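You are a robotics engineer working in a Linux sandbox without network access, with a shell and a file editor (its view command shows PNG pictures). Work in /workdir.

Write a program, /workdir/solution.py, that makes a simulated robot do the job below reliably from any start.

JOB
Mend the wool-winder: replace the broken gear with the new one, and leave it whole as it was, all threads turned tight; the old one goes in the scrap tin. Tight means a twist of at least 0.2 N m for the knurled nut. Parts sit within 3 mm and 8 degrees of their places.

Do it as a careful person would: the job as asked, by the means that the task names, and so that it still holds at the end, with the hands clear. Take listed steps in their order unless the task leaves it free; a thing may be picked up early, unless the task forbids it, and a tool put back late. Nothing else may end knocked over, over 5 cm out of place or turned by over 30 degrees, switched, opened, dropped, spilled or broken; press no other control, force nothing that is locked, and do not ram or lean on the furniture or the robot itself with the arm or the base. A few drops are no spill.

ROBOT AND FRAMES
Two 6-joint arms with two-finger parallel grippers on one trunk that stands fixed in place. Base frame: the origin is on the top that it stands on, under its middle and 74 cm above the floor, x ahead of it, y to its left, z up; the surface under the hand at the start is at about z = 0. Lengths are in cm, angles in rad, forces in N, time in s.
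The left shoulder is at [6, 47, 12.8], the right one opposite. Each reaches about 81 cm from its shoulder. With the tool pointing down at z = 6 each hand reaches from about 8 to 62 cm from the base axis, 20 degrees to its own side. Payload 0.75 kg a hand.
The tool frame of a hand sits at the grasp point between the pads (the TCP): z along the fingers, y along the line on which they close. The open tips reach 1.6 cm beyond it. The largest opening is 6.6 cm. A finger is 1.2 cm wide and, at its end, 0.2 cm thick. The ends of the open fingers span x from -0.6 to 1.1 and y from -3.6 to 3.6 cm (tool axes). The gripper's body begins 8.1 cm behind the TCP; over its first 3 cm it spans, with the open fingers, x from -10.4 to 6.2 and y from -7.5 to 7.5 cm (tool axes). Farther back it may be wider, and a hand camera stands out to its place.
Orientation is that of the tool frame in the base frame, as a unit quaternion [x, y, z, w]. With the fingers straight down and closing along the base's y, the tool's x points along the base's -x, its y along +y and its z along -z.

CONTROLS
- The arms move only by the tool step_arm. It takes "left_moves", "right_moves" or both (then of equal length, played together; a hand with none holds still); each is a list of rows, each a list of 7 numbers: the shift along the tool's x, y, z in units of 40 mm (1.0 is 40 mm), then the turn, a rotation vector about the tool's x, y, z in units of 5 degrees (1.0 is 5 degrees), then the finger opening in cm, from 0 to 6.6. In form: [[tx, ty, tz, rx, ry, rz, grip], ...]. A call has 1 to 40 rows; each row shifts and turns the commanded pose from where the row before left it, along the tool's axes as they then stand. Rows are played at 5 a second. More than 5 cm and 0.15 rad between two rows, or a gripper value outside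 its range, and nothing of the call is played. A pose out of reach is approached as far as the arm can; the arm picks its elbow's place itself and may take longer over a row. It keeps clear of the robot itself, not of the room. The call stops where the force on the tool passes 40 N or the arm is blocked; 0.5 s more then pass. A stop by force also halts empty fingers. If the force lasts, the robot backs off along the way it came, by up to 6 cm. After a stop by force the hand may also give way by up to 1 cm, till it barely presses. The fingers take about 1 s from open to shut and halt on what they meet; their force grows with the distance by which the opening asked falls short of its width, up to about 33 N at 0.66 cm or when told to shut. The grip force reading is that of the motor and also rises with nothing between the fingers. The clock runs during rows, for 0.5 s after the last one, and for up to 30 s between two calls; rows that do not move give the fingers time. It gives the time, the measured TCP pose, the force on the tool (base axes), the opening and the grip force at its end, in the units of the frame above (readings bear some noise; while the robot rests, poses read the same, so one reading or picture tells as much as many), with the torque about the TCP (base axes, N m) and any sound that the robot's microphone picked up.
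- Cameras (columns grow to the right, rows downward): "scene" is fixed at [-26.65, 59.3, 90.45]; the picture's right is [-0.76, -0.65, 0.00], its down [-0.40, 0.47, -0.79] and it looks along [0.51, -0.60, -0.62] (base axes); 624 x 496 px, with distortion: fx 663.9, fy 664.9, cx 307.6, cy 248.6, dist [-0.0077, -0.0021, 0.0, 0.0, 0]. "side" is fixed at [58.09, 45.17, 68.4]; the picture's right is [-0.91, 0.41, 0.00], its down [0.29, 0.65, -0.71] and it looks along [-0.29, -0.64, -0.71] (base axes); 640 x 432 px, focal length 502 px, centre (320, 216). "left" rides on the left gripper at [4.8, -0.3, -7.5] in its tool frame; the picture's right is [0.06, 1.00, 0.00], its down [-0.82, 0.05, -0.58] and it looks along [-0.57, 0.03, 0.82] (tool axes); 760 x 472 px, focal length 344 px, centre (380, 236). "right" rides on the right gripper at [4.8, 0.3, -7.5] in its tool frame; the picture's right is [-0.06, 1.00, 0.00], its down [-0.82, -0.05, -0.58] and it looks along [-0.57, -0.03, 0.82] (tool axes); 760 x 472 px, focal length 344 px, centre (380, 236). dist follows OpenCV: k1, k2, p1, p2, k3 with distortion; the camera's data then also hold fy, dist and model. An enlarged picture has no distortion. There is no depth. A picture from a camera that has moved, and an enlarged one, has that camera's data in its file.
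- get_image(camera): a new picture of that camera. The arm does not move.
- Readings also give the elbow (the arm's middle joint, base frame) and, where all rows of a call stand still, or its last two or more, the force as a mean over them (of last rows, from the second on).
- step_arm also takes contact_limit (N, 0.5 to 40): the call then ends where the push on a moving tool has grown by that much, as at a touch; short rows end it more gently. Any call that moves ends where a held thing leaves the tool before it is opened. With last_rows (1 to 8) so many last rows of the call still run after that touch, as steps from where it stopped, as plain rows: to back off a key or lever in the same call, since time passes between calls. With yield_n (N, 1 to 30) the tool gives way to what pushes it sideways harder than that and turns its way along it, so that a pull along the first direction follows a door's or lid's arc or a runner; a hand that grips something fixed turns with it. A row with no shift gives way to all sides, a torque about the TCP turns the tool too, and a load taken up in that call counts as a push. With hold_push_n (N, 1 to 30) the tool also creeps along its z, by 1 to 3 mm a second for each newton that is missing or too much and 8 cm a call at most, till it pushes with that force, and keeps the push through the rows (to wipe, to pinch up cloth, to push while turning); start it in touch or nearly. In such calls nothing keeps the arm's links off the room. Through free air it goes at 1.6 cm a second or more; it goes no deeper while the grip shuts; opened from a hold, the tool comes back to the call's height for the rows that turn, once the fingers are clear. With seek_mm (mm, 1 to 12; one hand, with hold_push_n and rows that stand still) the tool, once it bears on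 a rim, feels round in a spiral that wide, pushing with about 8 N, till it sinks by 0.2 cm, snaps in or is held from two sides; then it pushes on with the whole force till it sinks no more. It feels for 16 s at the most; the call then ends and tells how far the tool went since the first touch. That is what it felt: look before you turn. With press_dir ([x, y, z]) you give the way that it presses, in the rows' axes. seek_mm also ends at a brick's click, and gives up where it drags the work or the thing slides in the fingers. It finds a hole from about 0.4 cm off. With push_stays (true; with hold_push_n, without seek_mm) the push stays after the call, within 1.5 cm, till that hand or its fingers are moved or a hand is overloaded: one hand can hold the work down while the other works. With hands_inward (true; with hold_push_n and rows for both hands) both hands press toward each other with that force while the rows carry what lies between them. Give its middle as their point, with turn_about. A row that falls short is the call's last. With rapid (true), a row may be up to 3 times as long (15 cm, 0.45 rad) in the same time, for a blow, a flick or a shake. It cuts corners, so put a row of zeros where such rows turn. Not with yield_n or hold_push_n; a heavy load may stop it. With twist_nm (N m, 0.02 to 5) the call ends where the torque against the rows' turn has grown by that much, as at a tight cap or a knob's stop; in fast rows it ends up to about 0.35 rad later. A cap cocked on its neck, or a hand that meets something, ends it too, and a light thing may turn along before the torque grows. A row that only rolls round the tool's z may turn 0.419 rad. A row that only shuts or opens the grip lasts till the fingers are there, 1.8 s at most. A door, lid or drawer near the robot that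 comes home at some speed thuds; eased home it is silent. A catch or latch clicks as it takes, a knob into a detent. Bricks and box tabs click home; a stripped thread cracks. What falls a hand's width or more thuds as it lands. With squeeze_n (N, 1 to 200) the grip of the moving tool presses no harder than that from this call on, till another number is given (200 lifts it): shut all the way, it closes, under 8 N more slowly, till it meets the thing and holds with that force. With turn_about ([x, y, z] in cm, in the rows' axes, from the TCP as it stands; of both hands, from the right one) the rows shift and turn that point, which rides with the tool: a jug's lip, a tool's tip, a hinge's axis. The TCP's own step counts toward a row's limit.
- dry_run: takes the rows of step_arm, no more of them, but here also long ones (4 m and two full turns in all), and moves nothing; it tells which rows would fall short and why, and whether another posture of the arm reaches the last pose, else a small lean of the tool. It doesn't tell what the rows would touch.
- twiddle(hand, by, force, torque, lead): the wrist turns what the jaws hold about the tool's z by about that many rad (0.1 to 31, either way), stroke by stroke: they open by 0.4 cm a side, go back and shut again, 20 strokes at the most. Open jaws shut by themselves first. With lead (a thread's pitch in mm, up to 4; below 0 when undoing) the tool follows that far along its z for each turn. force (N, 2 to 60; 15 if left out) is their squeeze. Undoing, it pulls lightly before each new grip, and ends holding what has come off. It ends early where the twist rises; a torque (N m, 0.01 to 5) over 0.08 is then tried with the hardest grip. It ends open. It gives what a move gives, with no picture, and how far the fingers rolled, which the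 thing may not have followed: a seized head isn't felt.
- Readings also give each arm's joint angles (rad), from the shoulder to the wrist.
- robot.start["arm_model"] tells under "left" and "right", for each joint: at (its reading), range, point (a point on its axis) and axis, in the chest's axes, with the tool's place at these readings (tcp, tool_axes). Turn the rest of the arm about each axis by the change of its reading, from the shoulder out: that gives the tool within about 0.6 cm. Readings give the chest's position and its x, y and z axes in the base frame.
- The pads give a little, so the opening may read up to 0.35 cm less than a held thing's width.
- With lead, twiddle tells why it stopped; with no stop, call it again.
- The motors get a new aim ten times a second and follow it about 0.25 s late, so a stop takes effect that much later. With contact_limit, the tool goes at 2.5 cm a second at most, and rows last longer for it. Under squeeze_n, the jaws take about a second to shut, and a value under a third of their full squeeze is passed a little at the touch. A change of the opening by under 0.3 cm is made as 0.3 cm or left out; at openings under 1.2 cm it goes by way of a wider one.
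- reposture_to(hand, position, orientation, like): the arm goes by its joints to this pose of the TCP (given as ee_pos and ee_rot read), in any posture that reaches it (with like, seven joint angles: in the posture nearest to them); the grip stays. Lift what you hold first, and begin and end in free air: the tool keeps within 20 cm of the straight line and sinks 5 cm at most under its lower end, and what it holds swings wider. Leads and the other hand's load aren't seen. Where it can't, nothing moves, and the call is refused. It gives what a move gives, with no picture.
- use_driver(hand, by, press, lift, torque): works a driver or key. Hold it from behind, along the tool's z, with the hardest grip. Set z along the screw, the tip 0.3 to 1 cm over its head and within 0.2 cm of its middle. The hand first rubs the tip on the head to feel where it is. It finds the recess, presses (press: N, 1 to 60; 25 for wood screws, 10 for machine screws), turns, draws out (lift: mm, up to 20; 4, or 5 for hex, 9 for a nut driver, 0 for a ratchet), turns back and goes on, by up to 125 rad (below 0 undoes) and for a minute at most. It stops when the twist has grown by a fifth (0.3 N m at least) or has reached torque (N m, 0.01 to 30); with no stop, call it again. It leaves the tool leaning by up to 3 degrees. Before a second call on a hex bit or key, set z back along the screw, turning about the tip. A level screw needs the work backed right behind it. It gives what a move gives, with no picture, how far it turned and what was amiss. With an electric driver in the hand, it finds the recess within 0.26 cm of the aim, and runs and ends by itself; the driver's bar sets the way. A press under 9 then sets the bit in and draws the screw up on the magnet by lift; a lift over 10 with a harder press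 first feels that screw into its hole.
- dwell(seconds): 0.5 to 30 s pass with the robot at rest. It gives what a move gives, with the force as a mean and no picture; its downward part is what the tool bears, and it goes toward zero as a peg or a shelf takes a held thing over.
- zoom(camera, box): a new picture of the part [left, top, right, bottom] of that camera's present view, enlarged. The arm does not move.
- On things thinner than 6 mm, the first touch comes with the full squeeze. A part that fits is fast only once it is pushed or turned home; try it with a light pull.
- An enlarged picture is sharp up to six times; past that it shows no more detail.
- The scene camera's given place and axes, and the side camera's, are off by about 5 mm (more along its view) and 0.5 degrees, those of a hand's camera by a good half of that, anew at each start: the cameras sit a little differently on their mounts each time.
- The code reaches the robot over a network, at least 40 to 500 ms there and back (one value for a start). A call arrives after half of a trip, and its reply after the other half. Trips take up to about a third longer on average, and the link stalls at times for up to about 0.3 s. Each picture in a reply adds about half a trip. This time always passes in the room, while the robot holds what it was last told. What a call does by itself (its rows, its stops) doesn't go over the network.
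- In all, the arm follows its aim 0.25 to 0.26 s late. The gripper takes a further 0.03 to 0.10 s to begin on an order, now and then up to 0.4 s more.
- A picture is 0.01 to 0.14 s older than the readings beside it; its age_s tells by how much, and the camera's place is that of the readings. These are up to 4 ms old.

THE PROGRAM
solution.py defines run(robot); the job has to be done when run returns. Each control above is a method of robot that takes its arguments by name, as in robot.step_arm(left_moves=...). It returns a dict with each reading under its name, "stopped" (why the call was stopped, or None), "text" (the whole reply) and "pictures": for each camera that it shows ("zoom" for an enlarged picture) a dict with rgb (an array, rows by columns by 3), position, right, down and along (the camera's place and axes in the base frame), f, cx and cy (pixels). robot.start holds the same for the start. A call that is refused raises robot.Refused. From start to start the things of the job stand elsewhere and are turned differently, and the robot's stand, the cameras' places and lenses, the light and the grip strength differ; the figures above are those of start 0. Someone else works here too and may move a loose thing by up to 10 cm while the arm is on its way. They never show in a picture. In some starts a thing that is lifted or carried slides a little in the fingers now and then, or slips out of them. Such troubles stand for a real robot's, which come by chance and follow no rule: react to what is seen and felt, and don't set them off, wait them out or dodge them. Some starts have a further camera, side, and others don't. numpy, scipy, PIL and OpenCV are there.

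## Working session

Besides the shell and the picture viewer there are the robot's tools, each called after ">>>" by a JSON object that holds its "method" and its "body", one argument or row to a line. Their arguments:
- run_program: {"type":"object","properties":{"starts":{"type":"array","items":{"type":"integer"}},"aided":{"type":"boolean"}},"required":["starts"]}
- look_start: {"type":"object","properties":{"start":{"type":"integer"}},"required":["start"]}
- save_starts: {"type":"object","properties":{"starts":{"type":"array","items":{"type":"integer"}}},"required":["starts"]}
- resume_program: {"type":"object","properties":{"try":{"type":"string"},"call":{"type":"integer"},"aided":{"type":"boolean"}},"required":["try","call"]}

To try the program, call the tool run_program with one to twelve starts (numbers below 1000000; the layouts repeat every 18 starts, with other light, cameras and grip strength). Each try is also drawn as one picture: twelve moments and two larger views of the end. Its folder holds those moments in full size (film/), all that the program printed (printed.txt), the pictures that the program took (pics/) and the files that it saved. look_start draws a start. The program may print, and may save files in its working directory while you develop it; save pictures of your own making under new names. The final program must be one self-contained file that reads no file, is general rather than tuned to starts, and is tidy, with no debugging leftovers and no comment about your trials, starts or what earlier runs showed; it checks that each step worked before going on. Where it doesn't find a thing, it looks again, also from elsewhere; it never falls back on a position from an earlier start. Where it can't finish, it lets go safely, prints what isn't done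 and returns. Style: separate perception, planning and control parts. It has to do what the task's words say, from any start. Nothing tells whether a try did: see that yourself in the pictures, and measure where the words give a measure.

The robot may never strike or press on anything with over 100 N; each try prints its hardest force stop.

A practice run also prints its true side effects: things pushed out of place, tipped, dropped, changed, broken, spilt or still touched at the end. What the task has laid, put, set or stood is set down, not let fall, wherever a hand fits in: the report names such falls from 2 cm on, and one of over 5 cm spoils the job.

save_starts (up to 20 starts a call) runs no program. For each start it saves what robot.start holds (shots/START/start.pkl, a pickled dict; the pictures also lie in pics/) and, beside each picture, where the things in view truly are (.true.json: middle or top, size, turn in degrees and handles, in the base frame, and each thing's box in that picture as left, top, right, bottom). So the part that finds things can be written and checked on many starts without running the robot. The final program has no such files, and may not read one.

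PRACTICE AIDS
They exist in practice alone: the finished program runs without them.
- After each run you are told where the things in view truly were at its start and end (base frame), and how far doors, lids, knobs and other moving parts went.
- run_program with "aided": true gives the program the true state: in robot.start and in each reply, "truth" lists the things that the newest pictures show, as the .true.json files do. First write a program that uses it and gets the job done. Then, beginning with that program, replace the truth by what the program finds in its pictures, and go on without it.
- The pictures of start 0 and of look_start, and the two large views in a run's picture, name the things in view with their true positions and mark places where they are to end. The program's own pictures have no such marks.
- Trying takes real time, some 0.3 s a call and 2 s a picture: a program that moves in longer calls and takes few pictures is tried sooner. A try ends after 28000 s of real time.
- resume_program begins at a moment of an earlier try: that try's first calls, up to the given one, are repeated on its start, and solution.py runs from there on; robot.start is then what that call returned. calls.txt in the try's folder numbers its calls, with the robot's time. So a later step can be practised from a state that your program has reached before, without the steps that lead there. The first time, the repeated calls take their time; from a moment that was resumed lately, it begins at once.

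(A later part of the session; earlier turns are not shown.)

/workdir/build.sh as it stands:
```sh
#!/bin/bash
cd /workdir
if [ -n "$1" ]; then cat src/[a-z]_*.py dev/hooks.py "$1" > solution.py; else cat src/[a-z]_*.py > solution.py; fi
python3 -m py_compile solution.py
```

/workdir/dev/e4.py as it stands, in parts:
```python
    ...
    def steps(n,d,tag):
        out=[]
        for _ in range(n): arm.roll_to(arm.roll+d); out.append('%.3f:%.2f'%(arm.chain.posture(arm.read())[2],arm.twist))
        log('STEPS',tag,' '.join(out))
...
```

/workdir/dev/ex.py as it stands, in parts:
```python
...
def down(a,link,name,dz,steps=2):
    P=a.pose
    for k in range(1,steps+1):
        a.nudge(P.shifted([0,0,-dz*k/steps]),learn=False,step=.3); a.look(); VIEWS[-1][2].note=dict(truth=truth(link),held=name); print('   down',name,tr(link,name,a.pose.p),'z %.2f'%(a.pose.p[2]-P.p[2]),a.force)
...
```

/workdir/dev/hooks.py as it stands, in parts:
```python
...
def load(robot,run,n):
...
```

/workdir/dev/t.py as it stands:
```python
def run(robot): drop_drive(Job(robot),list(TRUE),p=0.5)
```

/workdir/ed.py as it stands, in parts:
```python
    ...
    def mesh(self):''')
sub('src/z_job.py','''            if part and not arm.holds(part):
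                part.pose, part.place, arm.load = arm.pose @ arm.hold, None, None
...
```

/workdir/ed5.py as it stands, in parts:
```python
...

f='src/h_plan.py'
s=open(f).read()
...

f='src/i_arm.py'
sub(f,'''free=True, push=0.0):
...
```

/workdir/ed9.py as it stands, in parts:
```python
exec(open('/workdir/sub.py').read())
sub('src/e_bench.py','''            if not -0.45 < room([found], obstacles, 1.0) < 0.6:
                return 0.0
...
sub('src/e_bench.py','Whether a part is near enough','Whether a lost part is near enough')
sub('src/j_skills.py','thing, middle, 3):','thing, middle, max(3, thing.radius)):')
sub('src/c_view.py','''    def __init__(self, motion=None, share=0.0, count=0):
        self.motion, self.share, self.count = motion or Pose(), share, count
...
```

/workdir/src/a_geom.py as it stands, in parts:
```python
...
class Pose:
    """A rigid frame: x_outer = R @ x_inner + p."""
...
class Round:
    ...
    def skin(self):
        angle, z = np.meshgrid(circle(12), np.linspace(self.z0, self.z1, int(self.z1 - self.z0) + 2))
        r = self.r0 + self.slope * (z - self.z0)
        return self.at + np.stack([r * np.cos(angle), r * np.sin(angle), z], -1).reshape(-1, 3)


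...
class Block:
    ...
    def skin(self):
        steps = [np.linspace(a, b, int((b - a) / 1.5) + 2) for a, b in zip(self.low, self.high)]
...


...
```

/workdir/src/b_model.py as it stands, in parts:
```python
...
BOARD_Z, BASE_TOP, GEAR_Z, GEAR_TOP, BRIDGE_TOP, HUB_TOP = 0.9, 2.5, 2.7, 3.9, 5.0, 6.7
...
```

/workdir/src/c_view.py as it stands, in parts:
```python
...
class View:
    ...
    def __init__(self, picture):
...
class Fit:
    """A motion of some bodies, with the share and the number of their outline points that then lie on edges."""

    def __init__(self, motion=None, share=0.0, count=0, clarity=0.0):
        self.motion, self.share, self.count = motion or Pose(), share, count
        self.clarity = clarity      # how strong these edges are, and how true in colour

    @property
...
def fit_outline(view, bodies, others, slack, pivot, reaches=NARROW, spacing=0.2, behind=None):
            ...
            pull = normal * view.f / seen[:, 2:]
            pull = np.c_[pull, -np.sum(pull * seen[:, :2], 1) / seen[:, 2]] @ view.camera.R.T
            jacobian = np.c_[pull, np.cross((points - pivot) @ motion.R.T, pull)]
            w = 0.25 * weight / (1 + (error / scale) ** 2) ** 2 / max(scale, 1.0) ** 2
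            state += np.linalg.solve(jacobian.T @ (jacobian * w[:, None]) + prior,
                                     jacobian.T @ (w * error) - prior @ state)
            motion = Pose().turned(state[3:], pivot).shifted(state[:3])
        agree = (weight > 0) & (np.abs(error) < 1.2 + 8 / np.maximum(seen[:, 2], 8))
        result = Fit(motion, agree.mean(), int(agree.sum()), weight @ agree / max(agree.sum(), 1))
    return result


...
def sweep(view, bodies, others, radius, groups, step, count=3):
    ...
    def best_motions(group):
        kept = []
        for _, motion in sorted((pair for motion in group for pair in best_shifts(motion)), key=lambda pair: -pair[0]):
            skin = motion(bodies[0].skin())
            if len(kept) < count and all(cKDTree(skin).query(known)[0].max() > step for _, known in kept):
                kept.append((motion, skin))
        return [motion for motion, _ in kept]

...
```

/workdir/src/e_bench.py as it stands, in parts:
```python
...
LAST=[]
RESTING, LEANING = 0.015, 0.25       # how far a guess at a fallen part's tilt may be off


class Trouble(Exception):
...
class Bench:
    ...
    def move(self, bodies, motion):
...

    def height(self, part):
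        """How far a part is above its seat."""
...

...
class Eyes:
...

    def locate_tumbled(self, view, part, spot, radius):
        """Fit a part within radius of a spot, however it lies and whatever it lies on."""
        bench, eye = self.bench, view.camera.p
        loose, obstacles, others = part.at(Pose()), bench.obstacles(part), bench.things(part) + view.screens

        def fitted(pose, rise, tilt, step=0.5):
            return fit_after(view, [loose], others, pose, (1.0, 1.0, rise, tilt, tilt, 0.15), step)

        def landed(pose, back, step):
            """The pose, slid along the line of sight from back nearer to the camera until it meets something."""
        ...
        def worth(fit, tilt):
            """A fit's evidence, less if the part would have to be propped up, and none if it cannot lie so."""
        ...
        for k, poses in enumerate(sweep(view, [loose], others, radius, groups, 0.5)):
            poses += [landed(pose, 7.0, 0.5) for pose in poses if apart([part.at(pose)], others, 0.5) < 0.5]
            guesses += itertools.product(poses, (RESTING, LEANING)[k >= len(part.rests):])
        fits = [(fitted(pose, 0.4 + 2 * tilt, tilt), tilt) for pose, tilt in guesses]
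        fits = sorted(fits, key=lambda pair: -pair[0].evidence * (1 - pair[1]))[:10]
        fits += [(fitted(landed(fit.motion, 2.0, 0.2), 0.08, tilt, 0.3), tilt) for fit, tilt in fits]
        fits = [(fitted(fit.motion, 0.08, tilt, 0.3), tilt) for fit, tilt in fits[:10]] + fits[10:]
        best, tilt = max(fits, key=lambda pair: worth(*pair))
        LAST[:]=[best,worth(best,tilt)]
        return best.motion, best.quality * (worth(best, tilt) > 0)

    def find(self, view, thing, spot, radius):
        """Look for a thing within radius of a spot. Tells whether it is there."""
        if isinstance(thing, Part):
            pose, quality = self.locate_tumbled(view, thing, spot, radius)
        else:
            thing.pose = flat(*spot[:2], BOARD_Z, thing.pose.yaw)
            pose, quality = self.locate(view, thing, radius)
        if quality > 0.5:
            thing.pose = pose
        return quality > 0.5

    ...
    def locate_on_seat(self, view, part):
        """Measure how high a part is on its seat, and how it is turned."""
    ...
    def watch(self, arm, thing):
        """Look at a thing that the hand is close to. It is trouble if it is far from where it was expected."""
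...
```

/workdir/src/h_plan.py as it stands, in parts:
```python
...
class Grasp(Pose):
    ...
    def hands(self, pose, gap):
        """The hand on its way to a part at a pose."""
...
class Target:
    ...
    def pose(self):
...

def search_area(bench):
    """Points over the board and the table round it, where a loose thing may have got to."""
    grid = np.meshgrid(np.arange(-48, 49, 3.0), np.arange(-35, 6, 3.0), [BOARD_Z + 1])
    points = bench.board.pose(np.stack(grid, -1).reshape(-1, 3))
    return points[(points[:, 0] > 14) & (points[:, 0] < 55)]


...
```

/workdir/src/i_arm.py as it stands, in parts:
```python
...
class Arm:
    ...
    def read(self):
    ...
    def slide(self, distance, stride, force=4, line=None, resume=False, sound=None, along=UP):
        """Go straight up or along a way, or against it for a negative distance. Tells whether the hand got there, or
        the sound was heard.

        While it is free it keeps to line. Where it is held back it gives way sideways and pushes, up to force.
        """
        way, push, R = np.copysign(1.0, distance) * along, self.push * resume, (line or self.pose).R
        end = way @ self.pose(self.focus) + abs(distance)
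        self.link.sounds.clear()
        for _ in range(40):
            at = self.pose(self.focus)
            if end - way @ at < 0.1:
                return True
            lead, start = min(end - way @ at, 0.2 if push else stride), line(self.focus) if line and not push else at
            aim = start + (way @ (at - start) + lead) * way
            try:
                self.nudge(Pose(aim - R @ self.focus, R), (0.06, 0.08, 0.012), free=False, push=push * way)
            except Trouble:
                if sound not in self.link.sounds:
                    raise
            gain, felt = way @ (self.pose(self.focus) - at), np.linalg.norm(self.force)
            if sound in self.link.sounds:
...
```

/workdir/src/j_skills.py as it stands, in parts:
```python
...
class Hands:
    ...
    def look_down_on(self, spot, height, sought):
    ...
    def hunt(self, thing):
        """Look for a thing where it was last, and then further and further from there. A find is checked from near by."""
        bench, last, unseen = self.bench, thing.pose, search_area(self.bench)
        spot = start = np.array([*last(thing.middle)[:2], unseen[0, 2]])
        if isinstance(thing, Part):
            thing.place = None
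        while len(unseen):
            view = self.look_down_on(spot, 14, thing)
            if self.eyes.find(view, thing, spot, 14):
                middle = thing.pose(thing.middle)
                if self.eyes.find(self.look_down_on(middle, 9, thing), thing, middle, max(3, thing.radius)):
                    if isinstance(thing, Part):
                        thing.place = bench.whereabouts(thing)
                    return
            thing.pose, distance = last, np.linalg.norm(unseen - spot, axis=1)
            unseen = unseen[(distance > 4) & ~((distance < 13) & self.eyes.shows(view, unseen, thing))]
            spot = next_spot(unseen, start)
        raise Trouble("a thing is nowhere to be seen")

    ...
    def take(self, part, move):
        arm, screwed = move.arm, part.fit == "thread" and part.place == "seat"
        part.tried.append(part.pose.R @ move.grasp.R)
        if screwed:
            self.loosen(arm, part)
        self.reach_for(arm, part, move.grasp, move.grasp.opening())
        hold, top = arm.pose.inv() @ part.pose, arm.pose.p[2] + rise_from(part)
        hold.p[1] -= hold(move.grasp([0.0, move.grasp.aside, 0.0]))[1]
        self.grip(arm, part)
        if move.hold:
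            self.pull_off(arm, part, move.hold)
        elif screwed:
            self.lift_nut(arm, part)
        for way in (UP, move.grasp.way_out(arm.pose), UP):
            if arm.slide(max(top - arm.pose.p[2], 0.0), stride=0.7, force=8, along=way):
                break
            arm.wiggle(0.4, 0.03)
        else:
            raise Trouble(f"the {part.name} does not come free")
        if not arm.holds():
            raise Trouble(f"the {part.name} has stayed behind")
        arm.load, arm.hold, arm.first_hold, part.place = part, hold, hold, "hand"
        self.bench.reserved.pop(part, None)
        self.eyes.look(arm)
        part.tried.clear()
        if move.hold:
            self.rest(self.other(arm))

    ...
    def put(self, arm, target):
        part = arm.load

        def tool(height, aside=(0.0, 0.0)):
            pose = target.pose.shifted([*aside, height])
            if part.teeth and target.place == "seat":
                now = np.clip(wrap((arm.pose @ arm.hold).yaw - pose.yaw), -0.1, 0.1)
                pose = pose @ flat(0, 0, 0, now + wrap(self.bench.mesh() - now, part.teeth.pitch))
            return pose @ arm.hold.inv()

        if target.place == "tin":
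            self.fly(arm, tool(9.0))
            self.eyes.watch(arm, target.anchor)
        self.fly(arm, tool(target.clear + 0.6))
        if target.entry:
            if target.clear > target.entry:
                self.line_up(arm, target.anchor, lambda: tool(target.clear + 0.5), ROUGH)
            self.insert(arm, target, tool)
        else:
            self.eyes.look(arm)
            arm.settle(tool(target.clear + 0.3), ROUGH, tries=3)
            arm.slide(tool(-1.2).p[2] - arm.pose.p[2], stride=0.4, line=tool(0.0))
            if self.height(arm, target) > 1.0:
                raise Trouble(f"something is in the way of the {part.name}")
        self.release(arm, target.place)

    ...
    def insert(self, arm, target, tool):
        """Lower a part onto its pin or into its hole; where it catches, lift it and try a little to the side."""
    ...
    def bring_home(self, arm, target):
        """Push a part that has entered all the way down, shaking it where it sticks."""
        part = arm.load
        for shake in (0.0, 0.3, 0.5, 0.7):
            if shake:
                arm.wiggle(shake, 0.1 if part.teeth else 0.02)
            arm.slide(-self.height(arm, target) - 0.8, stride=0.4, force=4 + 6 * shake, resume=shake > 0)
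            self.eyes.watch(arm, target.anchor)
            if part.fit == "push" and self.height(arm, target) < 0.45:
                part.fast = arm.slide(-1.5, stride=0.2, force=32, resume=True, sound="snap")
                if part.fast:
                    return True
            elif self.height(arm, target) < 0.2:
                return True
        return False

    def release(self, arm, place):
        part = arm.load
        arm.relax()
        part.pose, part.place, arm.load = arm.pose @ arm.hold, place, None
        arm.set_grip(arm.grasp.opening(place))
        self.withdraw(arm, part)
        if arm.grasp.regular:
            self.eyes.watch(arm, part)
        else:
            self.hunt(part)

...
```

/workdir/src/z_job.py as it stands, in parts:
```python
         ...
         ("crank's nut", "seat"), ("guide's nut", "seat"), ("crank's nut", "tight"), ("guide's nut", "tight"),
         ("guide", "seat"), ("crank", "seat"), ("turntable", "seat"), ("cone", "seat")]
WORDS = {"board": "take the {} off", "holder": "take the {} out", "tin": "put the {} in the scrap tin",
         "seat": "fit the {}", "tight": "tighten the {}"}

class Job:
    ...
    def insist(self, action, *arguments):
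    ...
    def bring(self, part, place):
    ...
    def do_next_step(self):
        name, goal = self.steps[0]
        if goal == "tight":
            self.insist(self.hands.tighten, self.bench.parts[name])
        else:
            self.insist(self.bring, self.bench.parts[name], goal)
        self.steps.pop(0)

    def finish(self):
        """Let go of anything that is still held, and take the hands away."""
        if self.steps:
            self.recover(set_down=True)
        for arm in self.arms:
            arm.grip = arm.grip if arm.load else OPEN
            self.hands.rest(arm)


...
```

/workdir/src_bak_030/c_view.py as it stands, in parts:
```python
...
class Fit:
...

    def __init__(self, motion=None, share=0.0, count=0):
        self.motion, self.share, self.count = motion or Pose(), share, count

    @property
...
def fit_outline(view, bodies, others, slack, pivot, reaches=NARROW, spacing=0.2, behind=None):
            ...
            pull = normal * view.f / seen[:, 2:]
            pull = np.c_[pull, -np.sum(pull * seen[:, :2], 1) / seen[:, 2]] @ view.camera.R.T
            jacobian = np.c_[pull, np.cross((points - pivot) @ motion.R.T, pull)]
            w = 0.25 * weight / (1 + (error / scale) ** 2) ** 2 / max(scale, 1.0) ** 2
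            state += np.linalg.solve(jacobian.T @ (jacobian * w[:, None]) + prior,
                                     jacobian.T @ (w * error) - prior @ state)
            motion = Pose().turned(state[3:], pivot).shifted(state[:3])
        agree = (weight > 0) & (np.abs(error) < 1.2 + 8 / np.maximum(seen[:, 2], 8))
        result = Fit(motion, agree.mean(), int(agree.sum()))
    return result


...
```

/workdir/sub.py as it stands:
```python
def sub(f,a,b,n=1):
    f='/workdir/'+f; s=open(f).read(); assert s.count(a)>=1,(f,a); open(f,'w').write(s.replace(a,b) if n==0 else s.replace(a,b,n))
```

```bash
cd /workdir && cp -r src src_bak_031 && cat > ed10.py <<'EOF'
exec(open('/workdir/sub.py').read())
# evidence thresholds
sub('src/e_bench.py','LAST=[]\n','')
sub('src/e_bench.py','''RESTING, LEANING = 0.015, 0.25       # how far a guess at a fallen part's tilt may be off
''','''RESTING, LEANING = 0.015, 0.25       # how far a guess at a fallen part's tilt may be off
HINT, PROOF = 15, 45                 # the evidence for a lost part that is worth a closer look, and that settles it
''')
sub('src/e_bench.py','''    def locate_tumbled(self, view, part, spot, radius):
        """Fit a part within radius of a spot, however it lies and whatever it lies on."""''','''    def locate_tumbled(self, view, part, spot, radius, evidence):
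        """Fit a part within radius of a spot, however it lies and whatever it lies on."""''')
sub('src/e_bench.py','''        LAST[:]=[best,worth(best,tilt)]
        return best.motion, best.quality * (worth(best, tilt) > 0)

    def find(self, view, thing, spot, radius):''','''        return best.motion, best.quality * (worth(best, tilt) > 0 and best.evidence > evidence)

    def find(self, view, thing, spot, radius, evidence):''')
sub('src/e_bench.py','self.locate_tumbled(view, thing, spot, radius)','self.locate_tumbled(view, thing, spot, radius, evidence)')
sub('src/c_view.py','''    def __init__(self, motion=None, share=0.0, count=0, clarity=0.0):
        self.motion, self.share, self.count = motion or Pose(), share, count
        self.clarity = clarity      # how strong these edges are, and how true in colour
''','''    def __init__(self, motion=None, share=0.0, count=0):
        self.motion, self.share, self.count = motion or Pose(), share, count
''')
sub('src/c_view.py','Fit(motion, agree.mean(), int(agree.sum()), weight @ agree / max(agree.sum(), 1))','Fit(motion, agree.mean(), int(agree.sum()))')
sub('src/j_skills.py','''            if self.eyes.find(view, thing, spot, 14):
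                middle = thing.pose(thing.middle)
                if self.eyes.find(self.look_down_on(middle, 9, thing), thing, middle, max(3, thing.radius)):''','''            if self.eyes.find(view, thing, spot, 14, HINT):
                middle = thing.pose(thing.middle)
                if self.eyes.find(self.look_down_on(middle, 9, thing), thing, middle, max(3, thing.radius), PROOF):''')
# sounds
sub('src/i_arm.py','''        self.link.sounds.clear()
''','')
sub('src/i_arm.py','''or
        the sound was heard.''','''or
        the sound has been heard.''')
sub('src/j_skills.py','''        part.tried.append(part.pose.R @ move.grasp.R)
''','''        part.tried.append(part.pose.R @ move.grasp.R)
        self.link.sounds.clear()
''')
sub('src/j_skills.py','''            arm.slide(-self.height(arm, target) - 0.8, stride=0.4, force=4 + 6 * shake, resume=shake > 0)
            self.eyes.watch(arm, target.anchor)
            if part.fit == "push" and self.height(arm, target) < 0.45:
                part.fast = arm.slide(-1.5, stride=0.2, force=32, resume=True, sound="snap")
                if part.fast:
                    return True
            elif self.height(arm, target) < 0.2:
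                return True
        return False
''','''            arm.slide(-self.height(arm, target) - 0.8, stride=0.4, force=4 + 6 * shake, resume=shake > 0, sound="snap")
            self.eyes.watch(arm, target.anchor)
            if self.press_home(arm, target) if part.fit == "push" else self.height(arm, target) < 0.2:
                return True
        return False

    def press_home(self, arm, target):
        """Press a part onto its shaft. Tells whether it has snapped on, or is seen to be all the way down."""
        if "snap" not in self.link.sounds and self.height(arm, target) < 0.45:
            if not arm.slide(-1.5, stride=0.2, force=32, resume=True, sound="snap"):
                self.eyes.watch(arm, target.anchor)
                arm.load.fast = self.height(arm, target) < 0.1
        return arm.load.fast or "snap" in self.link.sounds
''')
sub('src/j_skills.py','''        part.pose, part.place, arm.load = arm.pose @ arm.hold, place, None
''','''        part.pose, part.place, arm.load = arm.pose @ arm.hold, place, None
        part.fast |= part.fit == "push" and place == "seat" and "snap" in self.link.sounds
''')
# search area
sub('src/h_plan.py','''def search_area(bench):
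    """Points over the board and the table round it, where a loose thing may have got to."""
    grid = np.meshgrid(np.arange(-48, 49, 3.0), np.arange(-35, 6, 3.0), [BOARD_Z + 1])
    points = bench.board.pose(np.stack(grid, -1).reshape(-1, 3))
    return points[(points[:, 0] > 14) & (points[:, 0] < 55)]
''','''def search_area(bench, arms):
    """Points over the board and the table round it, where a loose thing may have got to and a hand can follow."""
    grid = np.stack(np.meshgrid(np.arange(-57, 58, 3.0), np.arange(-35, 30, 3.0), [BOARD_Z + 1]), -1).reshape(-1, 3)
    points = bench.board.pose(grid[(grid[:, 1] < 6) | (np.abs(grid[:, 0]) > 25)])
    reach = np.min([np.linalg.norm((points - arm.chain.shoulder)[:, :2], axis=1) for arm in arms], 0)
    return points[(points[:, 0] > 14) & (reach > 14) & (reach < 68)]
''')
sub('src/j_skills.py','search_area(self.bench)','search_area(self.bench, self.arms)')
EOF
python3 ed10.py && ./build.sh && grep -h -B12 -A3 "snap" runs/027_start{3,4,6}/log.txt | grep -v "push " | cut -c1-200 | head -90
```

```text
#889    load [0.92/60] hold [ 0.07 -0.01  1.73] d [ 0.03 -0.01 -0.04] gap 2.44
#889    fix l [0.96/214 0.95/141 0.97/72] [0.11 0.15 0.01] [-0.33  0.33 -0.16] [ 0.  -0.4  0.3 -1.6  0.7  3.3] est-true [-0.01  0.04  0.02] true_in_W [-9.09 -0.02 10.  ] yaw 0/0 tilt 0/0  
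#896    load [0.91/59] hold [ 0.07 -0.01  1.73] d [ 0.03 -0.01 -0.04] gap 2.44
#896    fix l [0.96/209 0.95/137 0.99/73] [ 0.13  0.14 -0.01] [-0.32  0.39 -0.21] [ 0.  -0.4  0.3 -1.6  0.7  3.4] est-true [0.02 0.03 0.03] true_in_W [-9.29 -0.05  9.  ] yaw 0/0 tilt 1/0  
#902    load [0.89/58] hold [ 0.06 -0.01  1.74] d [ 0.02 -0.01 -0.03] gap 2.44
#902    fix l [0.97/207 0.97/141 0.99/67] [0.12 0.14 0.01] [-0.31  0.4  -0.22] [ 0.  -0.4  0.3 -1.6  0.7  3.4] est-true [0.07 0.1  0.01] true_in_W [-9.19 -0.03  8.6 ] yaw 0/0 tilt 1/1  
#905    !! step_arm {} | None | heard: snap
#905   release
--
#928    fix r [0.89/341 0.87/238 0.93/103] [0.15 0.02 0.02] [ 0.28  0.31 -0.31] [ 0.1 -0.   0.1  1.8 -1.7 -1. ] est-true [ 0.08  0.04 -0.02] true_in_W [ 3.04 -0.06 10.1 ] yaw -150/-151 tilt 1/0  
#934    settle 6 [0.05 0.05 0.02] 0.4deg
#935    load [1.00/66] hold [0.32 0.   3.03] d [ 0.02  0.   -0.03] gap 2.05
#935    fix r [0.88/345 0.86/241 0.92/103] [0.17 0.02 0.02] [ 0.31  0.28 -0.33] [ 0.1 -0.   0.1  1.8 -1.7 -1. ] est-true [ 0.01  0.03 -0.02] true_in_W [ 3.24 -0.03 10.1 ] yaw -150/-151 tilt 0/1  
#938    load [1.00/66] hold [ 0.32 -0.    3.03] d [ 0.02 -0.   -0.02] gap 2.05
#938    fix r [0.89/353 0.86/239 0.96/113] [0.17 0.02 0.01] [ 0.29  0.29 -0.35] [ 0.1 -0.   0.1  1.8 -1.7 -1. ] est-true [ 0.09 -0.03 -0.  ] true_in_W [3.22 0.07 9.3 ] yaw -150/-151 tilt 0/1  
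#943    load [1.00/66] hold [0.32 0.   3.03] d [ 0.02  0.   -0.03] gap 2.05
#943    fix r [0.88/344 0.85/230 0.95/116] [ 0.17  0.03 -0.  ] [ 0.31  0.35 -0.34] [ 0.1 -0.   0.1  1.7 -1.7 -1. ] est-true [ 0.08 -0.01  0.04] true_in_W [3.13 0.05 8.8 ] yaw -150/-151 tilt 0/0  
#947    !! step_arm {} | None | heard: snap
#947   release
--
#844    fix l [0.94/241 0.91/166 1.00/74] [ 0.03  0.12 -0.01] [-0.15 -0.1   0.38] [ 0.3 -0.2  0.2 -2.2 -1.  -1.3] est-true [ 0.1  -0.03  0.01] true_in_W [-9.56 -0.03 12.1 ] yaw 1/1 tilt 1/1  
#847    settle 3 [-0.02 -0.06  0.16] 0.6deg
#848    load [0.99/93] hold [ 0.12 -0.02  1.73] d [-0.17 -0.02 -0.15] gap 2.44
#848    fix l [0.97/194 0.95/127 1.00/65] [ 0.03  0.14 -0.02] [-0.08 -0.16  0.53] [ 0.3 -0.2  0.2 -2.2 -1.  -1.3] est-true [ 0.13 -0.08  0.07] true_in_W [-9.28  0.11  9.7 ] yaw 0/-0 tilt 0/1  
#850    load [0.99/93] hold [ 0.11 -0.01  1.73] d [-0.17 -0.01 -0.15] gap 2.44
#850    fix l [0.97/195 0.96/129 1.00/67] [ 0.04  0.1  -0.02] [-0.06 -0.17  0.56] [ 0.3 -0.2  0.2 -2.2 -1.  -1.3] est-true [ 0.07 -0.03  0.03] true_in_W [-9.27  0.01  9.2 ] yaw 0/-0 tilt 0/1  
#855    load [0.99/93] hold [ 0.12 -0.01  1.73] d [-0.17 -0.01 -0.16] gap 2.44
#855    fix l [0.98/190 0.98/126 1.00/63] [0.05 0.13 0.01] [-0.05 -0.15  0.35] [ 0.3 -0.2  0.2 -2.2 -1.  -1.3] est-true [ 0.09 -0.03  0.12] true_in_W [-9.17  0.02  8.5 ] yaw -0/-0 tilt 1/2  
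#859    !! step_arm {} | None | heard: snap
#859   release
--
#895    load [1.00/65] hold [ 0.28 -0.01  3.14] d [ 0.02 -0.01 -0.04] gap 2.05
#895    fix r [0.93/385 0.93/268 0.91/117] [0.07 0.05 0.01] [-0.11 -0.01  0.25] [ 0.8 -0.  -0.1 -0.   0.6 -2.8] est-true [-0.03 -0.06  0.01] true_in_W [ 3.21  0.08 10.1 ] yaw 180/180 tilt 1/1  
#897    load [1.00/65] hold [ 0.29 -0.01  3.13] d [ 0.02 -0.01 -0.04] gap 2.05
#897    fix r [0.90/387 0.92/272 0.91/121] [0.08 0.07 0.01] [-0.12 -0.01  0.23] [ 0.8 -0.  -0.1 -0.   0.6 -2.8] est-true [-0.03 -0.09  0.  ] true_in_W [3.42 0.   9.3 ] yaw 180/180 tilt 1/1  
#902    load [1.00/65] hold [ 0.28 -0.01  3.14] d [ 0.01 -0.01 -0.04] gap 2.05
#902    fix r [0.91/373 0.90/252 0.92/121] [0.06 0.06 0.04] [-0.14 -0.    0.23] [ 0.7 -0.  -0.1 -0.   0.6 -2.8] est-true [-0.01 -0.06  0.07] true_in_W [ 3.22 -0.02  8.8 ] yaw -180/-179 tilt 1/1  
#908    !! step_arm {} | None | heard: snap
#908   releasegrep: runs/027_start3/log.txt: No such file or directory
```

```bash
cd /workdir && cat src/g_chain.py; cat lg.sh ev.sh
```

```text
# ======================================================================================
# Planning: what an arm can reach
# ======================================================================================

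DOWN = np.diag([-1.0, 1.0, -1.0])
OPEN = 6.6
PINCH = np.array([0.3, 0.0, 0.9])        # the middle of the finger pads' ends, in the tool's frame
FINGER_END = np.array([0.39, 0.0, 1.6])


def tool_at(position, yaw=0.0, lean=(0.0, 0.0, 0.0)):
    """The tool pointing down and then turned by lean; at yaw 0 it closes along the base's y."""
    return Pose(position, rot(lean) @ rot_z(yaw) @ DOWN)


def yaw_and_lean(tool):
    axis = np.cross(-UP, tool.R[:, 2])
    lean = unit(axis) * np.arctan2(np.linalg.norm(axis), -tool.R[2, 2])
    return Pose(R=rot(-lean) @ tool.R @ DOWN).yaw, lean


def slant(tool):
    """How far the tool is from pointing down."""
    return np.arccos(np.clip(-tool.R[2, 2], -1, 1))


def difference(to, origin):
    return np.r_[to.p - origin.p, rotvec(to.R @ origin.R.T)]


def displaced(pose, twist):
    return Pose(pose.p + twist[:3], rot(twist[3:]) @ pose.R)


def finger_blocks(gap):
    """Boxes around the two fingers, in the tool's frame."""
    blocks, g = [], gap / 2
    for x0, x1, y0, y1, z0, z1 in ((-0.6, 1.1, 0, 0.6, 0.6, 1.6), (-1.0, 1.4, 0, 1.2, -0.6, 0.6),
                                   (-1.3, 1.5, 0, 1.6, -1.5, -0.6), (-1.6, 1.7, 0, 2.0, -2.4, -1.5),
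                                   (-2.4, 2.4, 0, 2.8, -4.8, -2.4), (-3.2, 3.1, -1, 3.4, -8.1, -4.8)):
        blocks += [Block(None, (x0, g + y0, z0), (x1, g + y1, z1)), Block(None, (x0, -g - y1, z0), (x1, -g - y0, z1))]
    return blocks


HAND_BLOCKS = [Block(None, (-3.5, -8.0, -12.0), (3.5, 8.0, -7.6)), Block(None, (-11.0, -2.8, -14.5), (-3.0, 2.8, -7.6)),
               Block(None, (3.0, -2.8, -12.5), (6.8, 2.8, -6.5)), Block(None, (-3.7, -4.5, -24.0), (3.7, 4.5, -12.0))]


@functools.lru_cache(maxsize=None)
def hand_shape(gap):
    return Body(finger_blocks(gap) + HAND_BLOCKS)


def hand_at(tool, gap):
    return hand_shape(round(gap, 1)).at(tool)


class Chain:
    """The kinematics of one arm: waist, shoulder, elbow, forearm roll, wrist bend and wrist roll."""

    def __init__(self, model, chest):
        self.roll_limit, self.bend_limit = model["range"][6][1], model["range"][5][1]
        u, _, vt = np.linalg.svd(np.transpose(model["tool_axes"]))
        self.shoulder, elbow, wrist = chest(np.array(model["point"])[[1, 3, 5]])
        self.upper, self.fore = np.linalg.norm(elbow - self.shoulder), np.linalg.norm(wrist - elbow)
        self.wrist = (chest @ Pose(model["tcp"], u @ vt)).inv()(wrist)

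    def bearing(self, point):
        return np.arctan2(*(point - self.shoulder)[1::-1])

    def forearm(self, wrist):
        """The direction from the elbow to the wrist."""
        span, bearing = np.linalg.norm(wrist - self.shoulder), self.bearing(wrist)
        sag = np.arccos(np.clip((span ** 2 + self.fore ** 2 - self.upper ** 2) / (2 * span * self.fore), -1, 1))
        slope = np.arcsin((wrist - self.shoulder)[2] / span) - sag
        return np.array([np.cos(slope) * np.cos(bearing), np.cos(slope) * np.sin(bearing), np.sin(slope)])

    def jacobian(self, tool):
        """How the tool shifts and turns with each joint."""
        wrist = tool(self.wrist)
        forearm, across = self.forearm(wrist), rot_z(self.bearing(wrist))[:, 1]
        axes = np.array([UP, across, across, forearm, unit(np.cross(forearm, tool.R[:, 2])), tool.R[:, 2]])
        points = np.array([self.shoulder, self.shoulder, wrist - self.fore * forearm, wrist, wrist, wrist])
        return np.r_[np.cross(axes, tool.p - points).T, axes.T]

    def posture(self, tool):
        """The shoulder's distance from the wrist, the wrist's bend, and its roll (0 with the camera inward)."""
        wrist = tool(self.wrist)
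        forearm = tool.R.T @ self.forearm(wrist)
        return np.linalg.norm(wrist - self.shoulder), np.arccos(forearm[2]), np.arctan2(-forearm[1], -forearm[0])

    def reaches(self, tool, spare=1.0):
        span, bend, roll = self.posture(tool)
        return (20 < span < self.upper + self.fore - spare and 0.4 < bend < self.bend_limit - 0.1
                and abs(roll) < self.roll_limit - 0.1 * spare)

    def between(self, start, end):
        """Poses along a straight line, with the hand turning the way that its wrist allows."""
        (yaw_a, lean_a), (yaw_b, lean_b) = yaw_and_lean(start), yaw_and_lean(end)
        swing = self.bearing(end(self.wrist)) - self.bearing(start(self.wrist))
        swing += self.posture(end)[2] - self.posture(start)[2]
        turn = swing + wrap(yaw_b - yaw_a - swing)
        count = int(max(abs(turn) / 0.3, np.linalg.norm(lean_b - lean_a) / 0.2, np.linalg.norm(end.p - start.p) / 3)) + 1
        return [tool_at(start.p + t * (end.p - start.p), yaw_a + t * turn, lean_a + t * (lean_b - lean_a))
                for t in np.arange(1, count + 1) / count]


class Misreading:
    """How a hand's true pose differs from its reading: by an offset in each joint, and by a shift of the whole arm."""

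    SPREAD = np.r_[np.radians([0.8, 0.7, 0.8, 1.5, 1.8, 3.5]), 0.6, 0.6, 0.2]
    NOISE = np.repeat([0.12, 0.005], 3)

    def __init__(self, chain):
        self.chain, self.samples, self.offsets, self.rest = chain, [], np.zeros(9), np.zeros(6)

    def basis(self, read):
        return np.c_[self.chain.jacobian(read), np.eye(6, 3)]

    def at(self, read):
        return self.basis(read) @ self.offsets + self.rest

    def learn(self, read, error, keep):
        """Take note of the error at a pose. Those that are kept also tell of the error at other poses."""
        if keep:
            self.samples = [sample for sample in self.samples if np.linalg.norm(sample[0].p - read.p) > 4
                            or sample[0].R[:, 2] @ read.R[:, 2] < 0.99] + [(read, error)]
            rows = [self.basis(pose) / self.NOISE[:, None] for pose, _ in self.samples] + [np.diag(1 / self.SPREAD)]
            wanted = [known / self.NOISE for _, known in self.samples] + [np.zeros(9)]
            self.offsets = np.linalg.lstsq(np.vstack(rows), np.concatenate(wanted), rcond=None)[0]
        self.rest = error - self.basis(read) @ self.offsets


#!/bin/bash
# lg.sh run from to : compact log
awk -v a=$2 -v b=$3 '{n=substr($1,2)+0} $1 ~ /^#/ && n>=a && n<=b' $(ls -d /workdir/runs/$1 /workdir/runs/$1_* 2>/dev/null | head -1)/log.txt | sed -E 's/(fix . \[[^]]*\]) \[[^]]*\] \[[^]]*\] \[[^]]*\]/\1/; s/ +/ /g; s/\[ /[/g; s/the commanded pose is now the measured one//' | cut -c1-${4:-170}
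#!/bin/bash
./lg.sh $1 ${2:-0} ${3:-99999} 400 | python3 -c "
import sys,re
last='';seen={};pend=[];prev=None;n=0
for l in sys.stdin:
    l=l.rstrip()
    m=re.search(r'est-true (\[.*?\]) true_in_W (\[.*?\]).*tilt \d+/(\d+)',l)
    if m: last='err%s W%s t%s'%m.groups()
    if not re.search(r'STEP|DROP|FOUND|TROUBLE| take |SLIP |!!',l) or 'on purpose' in l or 'twist_nm' in l or 'heard' in l and 'None' in l: continue
    if 'FOUND' in l: l=re.sub(r'\[.*?\] ','',l)+' '+last
    if 'DROP' in l: l=re.sub(r'\(\[[^]]*\], array','',l); l=re.sub(r'row \d+ from \[\S+ \S+ (\S+) ?\]',r'z\1',l)
    if ' take ' in l: l=re.sub(r'\[.*?\] ?','',l)
    l=re.sub(r'(\d\.\d)\d',r'\1',l).replace(' ]',']')
    k=re.sub(r'[-\d. ]','',l)
    if 'STEP (' in l: seen={}; pend=[l]; continue
    if ' take ' in l and 'ODD' not in l and pend: continue
    seen[k]=seen.get(k,0)+1
    if seen[k]>2: n+=1; continue
    if n: print('   ..%d'%n)
    for p in pend: print(p)
    pend=[];n=0; print(l[:${4:-130}])
"
```

```bash
cd /workdir && cat > ed11.py <<'EOF'
exec(open('/workdir/sub.py').read())
s=open('src/j_skills.py').read()
a=s.index('            if self.press_home(arm, target) if'); b=s.index('    def release(')
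s=s[:a]+'''            if part.fit == "push" and self.height(arm, target) < 0.45:
                arm.slide(-1.5, stride=0.2, force=32, resume=True, sound="snap")
            if ("snap" in self.link.sounds) if part.fit == "push" else (self.height(arm, target) < 0.2):
                return True
        self.eyes.watch(arm, target.anchor)
        return self.height(arm, target) < 0.1

'''+s[b:]
open('src/j_skills.py','w').write(s)
sub('src/j_skills.py','''            self.insert(arm, target, tool)
''','''            self.insert(arm, target, tool)
            part.fast = part.fit == "push"
''')
sub('src/i_arm.py','''            if end - way @ at < 0.1:
                return True
''','''            if end - way @ at < 0.1 or sound in self.link.sounds:
                return True
''')
sub('src/z_job.py','''    def finish(self):''','''    def inspect(self, part):
        """See from above that a part is still on its seat, and fit it anew if it is not."""
        if part.place == "seat":
            view = self.hands.look_down_on(part.pose(part.middle), 8, part)
            if not self.eyes.locate_on_seat(view, part):
                self.hands.hunt(part)
        self.bring(part, "seat")

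    def finish(self):''')
sub('src/z_job.py','''        if goal == "tight":
            self.insist(self.hands.tighten, self.bench.parts[name])
''','''        if goal == "tight":
            self.insist(self.hands.tighten, self.bench.parts[name])
        elif goal == "checked":
            self.insist(self.inspect, self.bench.parts[name])
''')
sub('src/z_job.py','''("turntable", "seat"), ("cone", "seat")]''','''("turntable", "seat"), ("cone", "seat"), ("guide", "checked"),
         ("cone", "checked"), ("crank", "checked")]''')
sub('src/z_job.py','''"tight": "tighten the {}"}''','''"tight": "tighten the {}", "checked": "look the {} over"}''')
EOF
python3 ed11.py && ./build.sh && echo 'def run(robot): drive(Job(robot),patience=8)' > dev/t.py && ./build.sh dev/t.py
sed -n 1,40p t2.py
```

```text
exec(open('dbg.py').read())
class FR:
    def __init__(s,n): s.start=shot(n)
def sim(s,draw=None):
    W,B,tin,D=shot_layout(s); link=Link(FR(s)); arms=[Arm(link,'left'),Arm(link,'right')]; b=Bench()
    b.move(b.winder(),W@b.base.pose.inv()); b.move([b.board,b.rails,b.leaflet,b.holder,b.tin],B@b.board.pose.inv())
    g=b.parts['new gear']; g.pose=flat(*D['new gear']['centre'][:2],.9,np.radians(D['new gear']['yaw'])); g.place='board'
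    out=[]; t0=time.time(); P=b.parts; reserve_room(b,arms)
    steps=[('cone','board'),('guide','holder'),('turntable','board'),('crank','board'),("crank's nut",'board'),("guide's nut",'board'),('bridge','board'),('broken gear','tin'),('new gear','seat'),('bridge','seat'),("crank's nut",'seat'),("guide's nut",'seat'),('guide','seat'),('crank','seat'),('turntable','seat'),('cone','seat')]
    for n,place in steps:
        p=P[n]
        for k in range(3):
            m=plan_move(b,arms,p,place)
            if not m: out.append('FAIL:'+n); break
            pitch=np.degrees(np.arccos(-m.grasp.R[2,2]))
            out.append(n[:2]+':'+m.arm.side[0]+('%d'%round(pitch) if pitch>1 else '')+('' if m.target.place==place else '*')+('' if not m.hold else '[u%.0f t%.0f]'%(W.inv()(m.hold(FINGER_END))[0],np.degrees(np.arccos(-m.hold.R[2,2])))))
            p.fast=False; p.pose=m.target.pose; p.place=m.target.place; b.reserved.pop(p,None)
            if p.place==place: break
        if n=='broken gear' and draw is not None:
            im=np.full((400,480,3),255,'uint8')
            for k,t in enumerate(b.things()+[b.board]):
                pts=t.skin(); pts=pts if t is not b.board else B(np.array([[x,y,0] for x in np.arange(-36,37,.5) for y in(-26,26)]+[[x,y,0] for x in(-36,36) for y in np.arange(-26,27,.5)]))
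                for q in pts: cv2.circle(im,(int(240-q[1]*4.5),int(330-q[0]*4.5)),1,[(200,0,0),(0,150,0),(0,0,200),(150,150,0),(0,150,150),(150,0,150)][k%6],-1)
            cv2.putText(im,str(s),(5,20),0,.7,(0,0,0)); draw.append(im[60:320])
    print(s,' '.join(out),'%.0fs'%(time.time()-t0),flush=True)
ims=[]
for s in (map(int,sys.argv[1:]) if len(sys.argv)>1 else range(18)): sim(s,ims)
mont(ims,3,'v/a.png',1)
```

```bash
cd /workdir && python3 - <<'EOF'
exec(open('/workdir/sub.py').read())
sub('src/z_job.py','''("guide", "checked"),
         ("cone", "checked"), ("crank", "checked")]''','''("guide", "checked"),
         ("cone", "checked")]''')
EOF
./build.sh dev/t.py; ls runs | tail -30; ls runs/027_start4 | grep -v state_; df -h . | tail -1
```

```text
027_start4
027_start6
027_start7
027_start8
027_start9
028_start0
028_start1
028_start10
028_start11
028_start12
028_start13
028_start2
028_start3
028_start4
028_start5
028_start7
028_start9
029_start0
030_start1
030_start10
030_start11
030_start14
030_start2
030_start3
030_start4
030_start5
030_start6
030_start7
030_start8
030_start9
calls.txt
film.png
log.txt
printed.txt
solution.py
views.pkl
/dev/vda        252G  4.5G   77G   6% /
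```

>>> {"method": "run_program", "body": {
  "starts": [3],
  "aided": true
}}

```text
start 3: the program ran to its end; ended at 6 s after 5 calls; force stops 0; side effects: none; picture: runs/031_start3/film.png
truly, at the start (base frame, cm): winder base middle [26.2, 18.7, 3.5], turned -85.0 degrees; large gear middle [25.6, 25.7, 5.3], turned -85.0 degrees; small gear middle [26.4, 15.5, 5.3], turned -85.0 degrees; new gear middle [31.6, -12.0, 1.5], turned -142.0 degrees; bridge plate middle [26.2, 18.6, 4.6], turned -85.0 degrees; yarn guide middle [27.2, 6.4, 7.3], turned -85.0 degrees; winding cone middle [26.4, 15.5, 11.2], turned -85.0 degrees; knurled nut middle [25.2, 30.6, 5.6], turned -85.0 degrees; knurled nut middle [26.9, 10.6, 5.6], turned -85.0 degrees; push-on crank middle [25.4, 27.7, 8.5], turned -85.0 degrees; push-on turntable middle [26.4, 15.5, 8.7], turned -85.0 degrees; broken gear middle [26.2, 19.7, 3.3], turned -74.0 degrees; scrap tin top [41.3, 23.3, 1.3], turned -89.0 degrees; salon towel middle [29.1, -52.4, 3.1], its own corners [[24.0, -41.5, 0.3], [31.6, -53.4, 0.3], [25.6, -62.9, 0.3], [33.1, -44.4, 1.2]], 18% lying open; scrap tin middle [41.3, 23.3, 2.3], turned -89.0 degrees; small t-shirt middle [31.1, 53.9, 3.2], its own corners (two of the hem, then the upper outer ends) [[23.2, 53.5, 0.1], [30.4, 54.3, 0.1], [36.0, 44.1, 0.1], [25.6, 61.6, 0.1]], the middle of its top edge [39.5, 51.7, 0.5], 20% lying open
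truly, at the end (base frame, cm): winder base middle [26.2, 18.7, 3.5], turned -85.0 degrees; large gear middle [25.6, 25.7, 5.3], turned -85.0 degrees; small gear middle [26.4, 15.5, 5.3], turned -85.0 degrees; new gear middle [31.6, -12.0, 1.5], turned -142.0 degrees; bridge plate middle [26.2, 18.6, 4.6], turned -85.0 degrees; yarn guide middle [27.2, 6.4, 7.3], turned -85.0 degrees; winding cone middle [26.4, 15.5, 11.2], turned -85.0 degrees; knurled nut middle [25.2, 30.6, 5.6], turned -85.0 degrees; knurled nut middle [26.9, 10.6, 5.6], turned -85.0 degrees; push-on crank middle [25.4, 27.7, 8.5], turned -85.0 degrees; push-on turntable middle [26.4, 15.5, 8.7], turned -85.0 degrees; broken gear middle [26.2, 19.7, 3.3], turned -74.0 degrees; scrap tin top [41.3, 23.3, 1.3], turned -89.0 degrees; salon towel middle [29.1, -52.4, 3.1], its own corners [[24.0, -41.5, 0.3], [31.6, -53.4, 0.3], [25.6, -62.9, 0.3], [33.1, -44.4, 1.2]], 18% lying open; small t-shirt middle [31.1, 53.9, 3.2], its own corners (two of the hem, then the upper outer ends) [[23.2, 53.5, 0.1], [30.4, 54.3, 0.1], [36.0, 44.1, 0.1], [25.6, 61.6, 0.1]], the middle of its top edge [39.5, 51.7, 0.5], 20% lying open; scrap tin middle [41.3, 23.3, 2.3], turned -89.0 degrees
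ended at [('cone', 'board')] ValueError('zero-size array to reduction operation maximum which has no identity')
calls 5 recoveries 0
```

```bash
cd /workdir && tail -40 runs/031_start3/log.txt
```

```text
#1 mount left True [1.00/152 1.00/152 1.00/152] [-0.21 -0.02  0.36]
#2    travel l [30. 40. 23.] top 33.6 miss [ 0.28 -0.09  0.29] t 3.4
#3 mount right True [1.00/152 1.00/152 1.00/152] [ 0.32  0.07 -0.39]
#4    travel r [ 30. -40.  23.] top 23.0 miss [0.44 0.07 0.38] t 6.3
#5 Traceback (most recent call last):
  File "solution.py", line 2494, in drive
    if CALLS[0]==0: job.insist(job.get_ready); save(job,'ready')
                    ~~~~~~~~~~^^^^^^^^^^^^^^^
  File "solution.py", line 2248, in insist
    return action(*arguments)
  File "solution.py", line 2284, in get_ready
    self.eyes.survey()
    ~~~~~~~~~~~~~~~~^^
  File "solution.py", line 2417, in g
    try: r=f(self,*a,**k)
           ~^^^^^^^^^^^^^
  File "solution.py", line 883, in survey
    fit = search(view, board, bench.winder(), 30, np.radians(np.arange(-45, 46, 3)), 1.5, slack)
  File "solution.py", line 680, in search
    motions = sweep(view, bodies, others, radius, [spins], step, 5)[0]
              ~~~~~^^^^^^^^^^^^^^^^^^^^^^^^^^^^^^^^^^^^^^^^^^^^^^^^
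  File "solution.py", line 660, in sweep
    return [best_motions(group) for group in groups]
            ~~~~~~~~~~~~^^^^^^^
  File "solution.py", line 656, in best_motions
    if len(kept) < count and all(cKDTree(skin).query(known)[0].max() > step for _, known in kept):
                             ~~~^^^^^^^^^^^^^^^^^^^^^^^^^^^^^^^^^^^^^^^^^^^^^^^^^^^^^^^^^^^^^^^^^
  File "solution.py", line 656, in <genexpr>
    if len(kept) < count and all(cKDTree(skin).query(known)[0].max() > step for _, known in kept):
                                 ~~~~~~~~~~~~~~~~~~~~~~~~~~~~~~~~~^^
    return umr_maximum(a, axis, None, out, keepdims, initial, where)
ValueError: zero-size array to reduction operation maximum which has no identity
```

```bash
cd /workdir && python3 - <<'EOF'
exec(open('/workdir/sub.py').read())
sub('src/c_view.py','skin = motion(bodies[0].skin())','skin = motion(bodies[0].pose(bodies[0].points))')
EOF
./build.sh dev/t.py; cat t1.py; cat dbg.py | head -60; ls shots
```

```text
exec(open('dbg.py').read())
P=make_parts(); ims=[]
for s in range(18):
    W,B,tin,D=shot_layout(s); v=View(shot(s)['pictures']['scene']); t0=time.time()
    c=flat(35,0,0); wb=[Body(base_solids(),c)]+[p.at(c@p.seat) for n,p in P.items() if n!='new gear']
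    S=sweep(v,wb,[],35,np.radians(np.arange(0,360,10)),1.0); t1=time.time()
    fits=[(fit_outline(v,moved(wb,m),[],(1,1,.01,.002,.002,.1),m(c.p),(6,4,3,2),.3),m,sc) for sc,m in S[:4]]
    f,m,sc=max(fits,key=lambda x:x[0].quality); E=f.motion@m@c
    wb=moved(wb,f.motion@m)
    c=flat(45,0,0); bb=[Body(board_solids(),c),Body(LEAFLET,c@LEAFLET_AT),Body(HOLDER,c@flat(*HOLDER_AT,.9))]
    S2=sweep(v,bb,wb,30,np.radians(np.arange(-135,-44,3)),1.5); t2=time.time()
    fits=[(fit_outline(v,moved(bb,m),wb,(1.5,1.5,.01,.002,.002,.05),m(c.p),(12,8,5,3,2),.5),m,sc) for sc,m in S2[:6]]
    f2,m,sc2=max(fits,key=lambda x:x[0].quality); E2=f2.motion@m@c; bb=moved(bb,f2.motion@m)
    print(s,'W %.2f %.2f %d'%(sc,f.share,f.count),(E.p-W.p)[:2],'%.1f'%np.degrees(wrap(E.yaw-W.yaw)),'| B %.2f %.2f %d'%(sc2,f2.share,f2.count),(E2.p-B.p)[:2],'%.1f'%np.degrees(wrap(E2.yaw-B.yaw)),'t %.1f %.1f'%(t1-t0,t2-t1),flush=True)
    if s in(1,13): ims.append(overlay(v,bb+wb+[Body(tin_solids(),E2@flat(*TIN_AT,.9))],1.5,spacing=.4))
mont(ims,2,'v/a.png')
import glob,pickle,sys,json,time
import numpy as np, cv2
for _f in sorted(glob.glob('/workdir/src/[a-y]_*.py')): exec(compile(open(_f).read(),_f,'exec'))
from mont import mont
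import os
if os.path.exists('/workdir/v/a.png'): os.remove('/workdir/v/a.png')
np.set_printoptions(precision=2,suppress=True,linewidth=160)
def overlay(view,bodies,scale=2,box=None,spacing=0.15,gamma=1.0,at=None,half=120):
    im=(255*(view.rgb/255)**gamma).astype('uint8')
    im=cv2.resize(im,None,fx=scale,fy=scale,interpolation=cv2.INTER_CUBIC)
    for k,b in enumerate(bodies):
        if not any(s.edges and s.colour for s in b.solids): continue
        P=outline(view.camera.p,[b],[x for x in bodies if x is not b],spacing)[0]; px=view.pixels(P); px=px[view.sees(px)]
        for u in (px+.5)*scale-.5:
            cv2.circle(im,(int(round(u[0])),int(round(u[1]))),1 if scale>1.4 else 0,[(255,0,255),(0,255,255),(0,0,255),(255,0,0)][k%4],-1)
    if at is not None:
        c=np.clip(view.pixels(np.array(at,float)),half,(view.width-half,view.height-half)); box=[c[0]-half,c[1]-half,c[0]+half,c[1]+half]
    if box: im=im[int(box[1]*scale):int(box[3]*scale),int(box[0]*scale):int(box[2]*scale)]
    return im
def truth_pose(T):
    T={t['name']:t for t in T if 'centre' in t}
    a,b=np.array(T['large gear']['centre']),np.array(T['yarn guide']['centre'])
    c=T['winder base']['centre']
    return flat(c[0],c[1],0,np.arctan2(*(b-a)[1::-1]))
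def old_views(run):
    D=pickle.load(open(glob.glob(f'/workdir/runs/{run}*/log.pkl')[0],'rb')); out=[]
    for d in D['views']:
        v=View(d['pic']); v.n=d['n']; v.side=d['side']; v.gap=d['gap']; v.mount=Pose(*d['mount']); v.camera=Pose(*d['camera']); v.read=Pose(*d['read']); v.note=d.get('note')
        hide_fingers(v,v.camera@v.mount.inv(),v.gap); out.append(v)
    return out
def shot(s): return pickle.load(open(f'/workdir/shots/{s}/start.pkl','rb'))
def shot_truth(s):
    T=[]
    for c in ('scene','side','left','right'):
        try: T+=json.load(open(f'/workdir/shots/{s}/pics/000_{c}.true.json'))['things']
        except FileNotFoundError: pass
    return T
def shot_layout(s):
    T=shot_truth(s); D={t['name']:t for t in T if 'centre' in t}
    tin=[t for t in T if t['name']=='scrap tin'][0]; tin=flat(*tin.get('centre',tin.get('top'))[:2],0,np.radians(tin['yaw']))
    b=D.get('winder board'); B=flat(*b['centre'][:2],0,np.radians(b['yaw'])) if b else tin@flat(22.5,-.5,0)
    return truth_pose(T),B,tin,D

from PIL import Image
class Run:
    """views of a new-style run: R=Run('018_start12'); v,b=R.view(n)"""
    def __init__(s,run):
        s.dir=sorted(glob.glob(f'/workdir/runs/{run}*'))[0]; s.D={d['n']:d for d in pickle.load(open(s.dir+'/views.pkl','rb'))}; s.pics=[]
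        for f in sorted(glob.glob(s.dir+'/pics/*_left.json')+glob.glob(s.dir+'/pics/*_right.json'),key=lambda f:int(f.split('/')[-1].split('_')[0])):
            if 'true' not in f: s.pics.append((f,json.load(open(f))))
        k=0
        for n,d in s.D.items():
            for j in range(k,len(s.pics)):
                if (np.abs(np.array(s.pics[j][1]['position'])-d['given']).max()<.011 if 'given' in d else j>=4): d['file']=s.pics[j]; k=j+1; break
    def view(s,n):
        n=max(k for k in s.D if k<=n); d=s.D[n]; f,j=d['file']; v=View(dict(j,rgb=np.array(Image.open(f[:-5]+'.png').convert('RGB'))))
        v.n=n; v.d=d; v.camera=Pose(*d['camera']); v.tool=Pose(*d['tool']); v.gap=d['gap']; hide_fingers(v,v.tool,v.gap); b=Bench(); v.screens=[]
        for k,p in d['fixed'].items(): getattr(b,k).pose=Pose(*p)
        for k,(p,place) in d['parts'].items(): b.parts[k].pose=Pose(*p); b.parts[k].place=place
        v.load=b.parts.get(d['load']); return v,b
0
1
10
11
12
13
14
15
16
17
2
3
4
5
6
7
8
9
```

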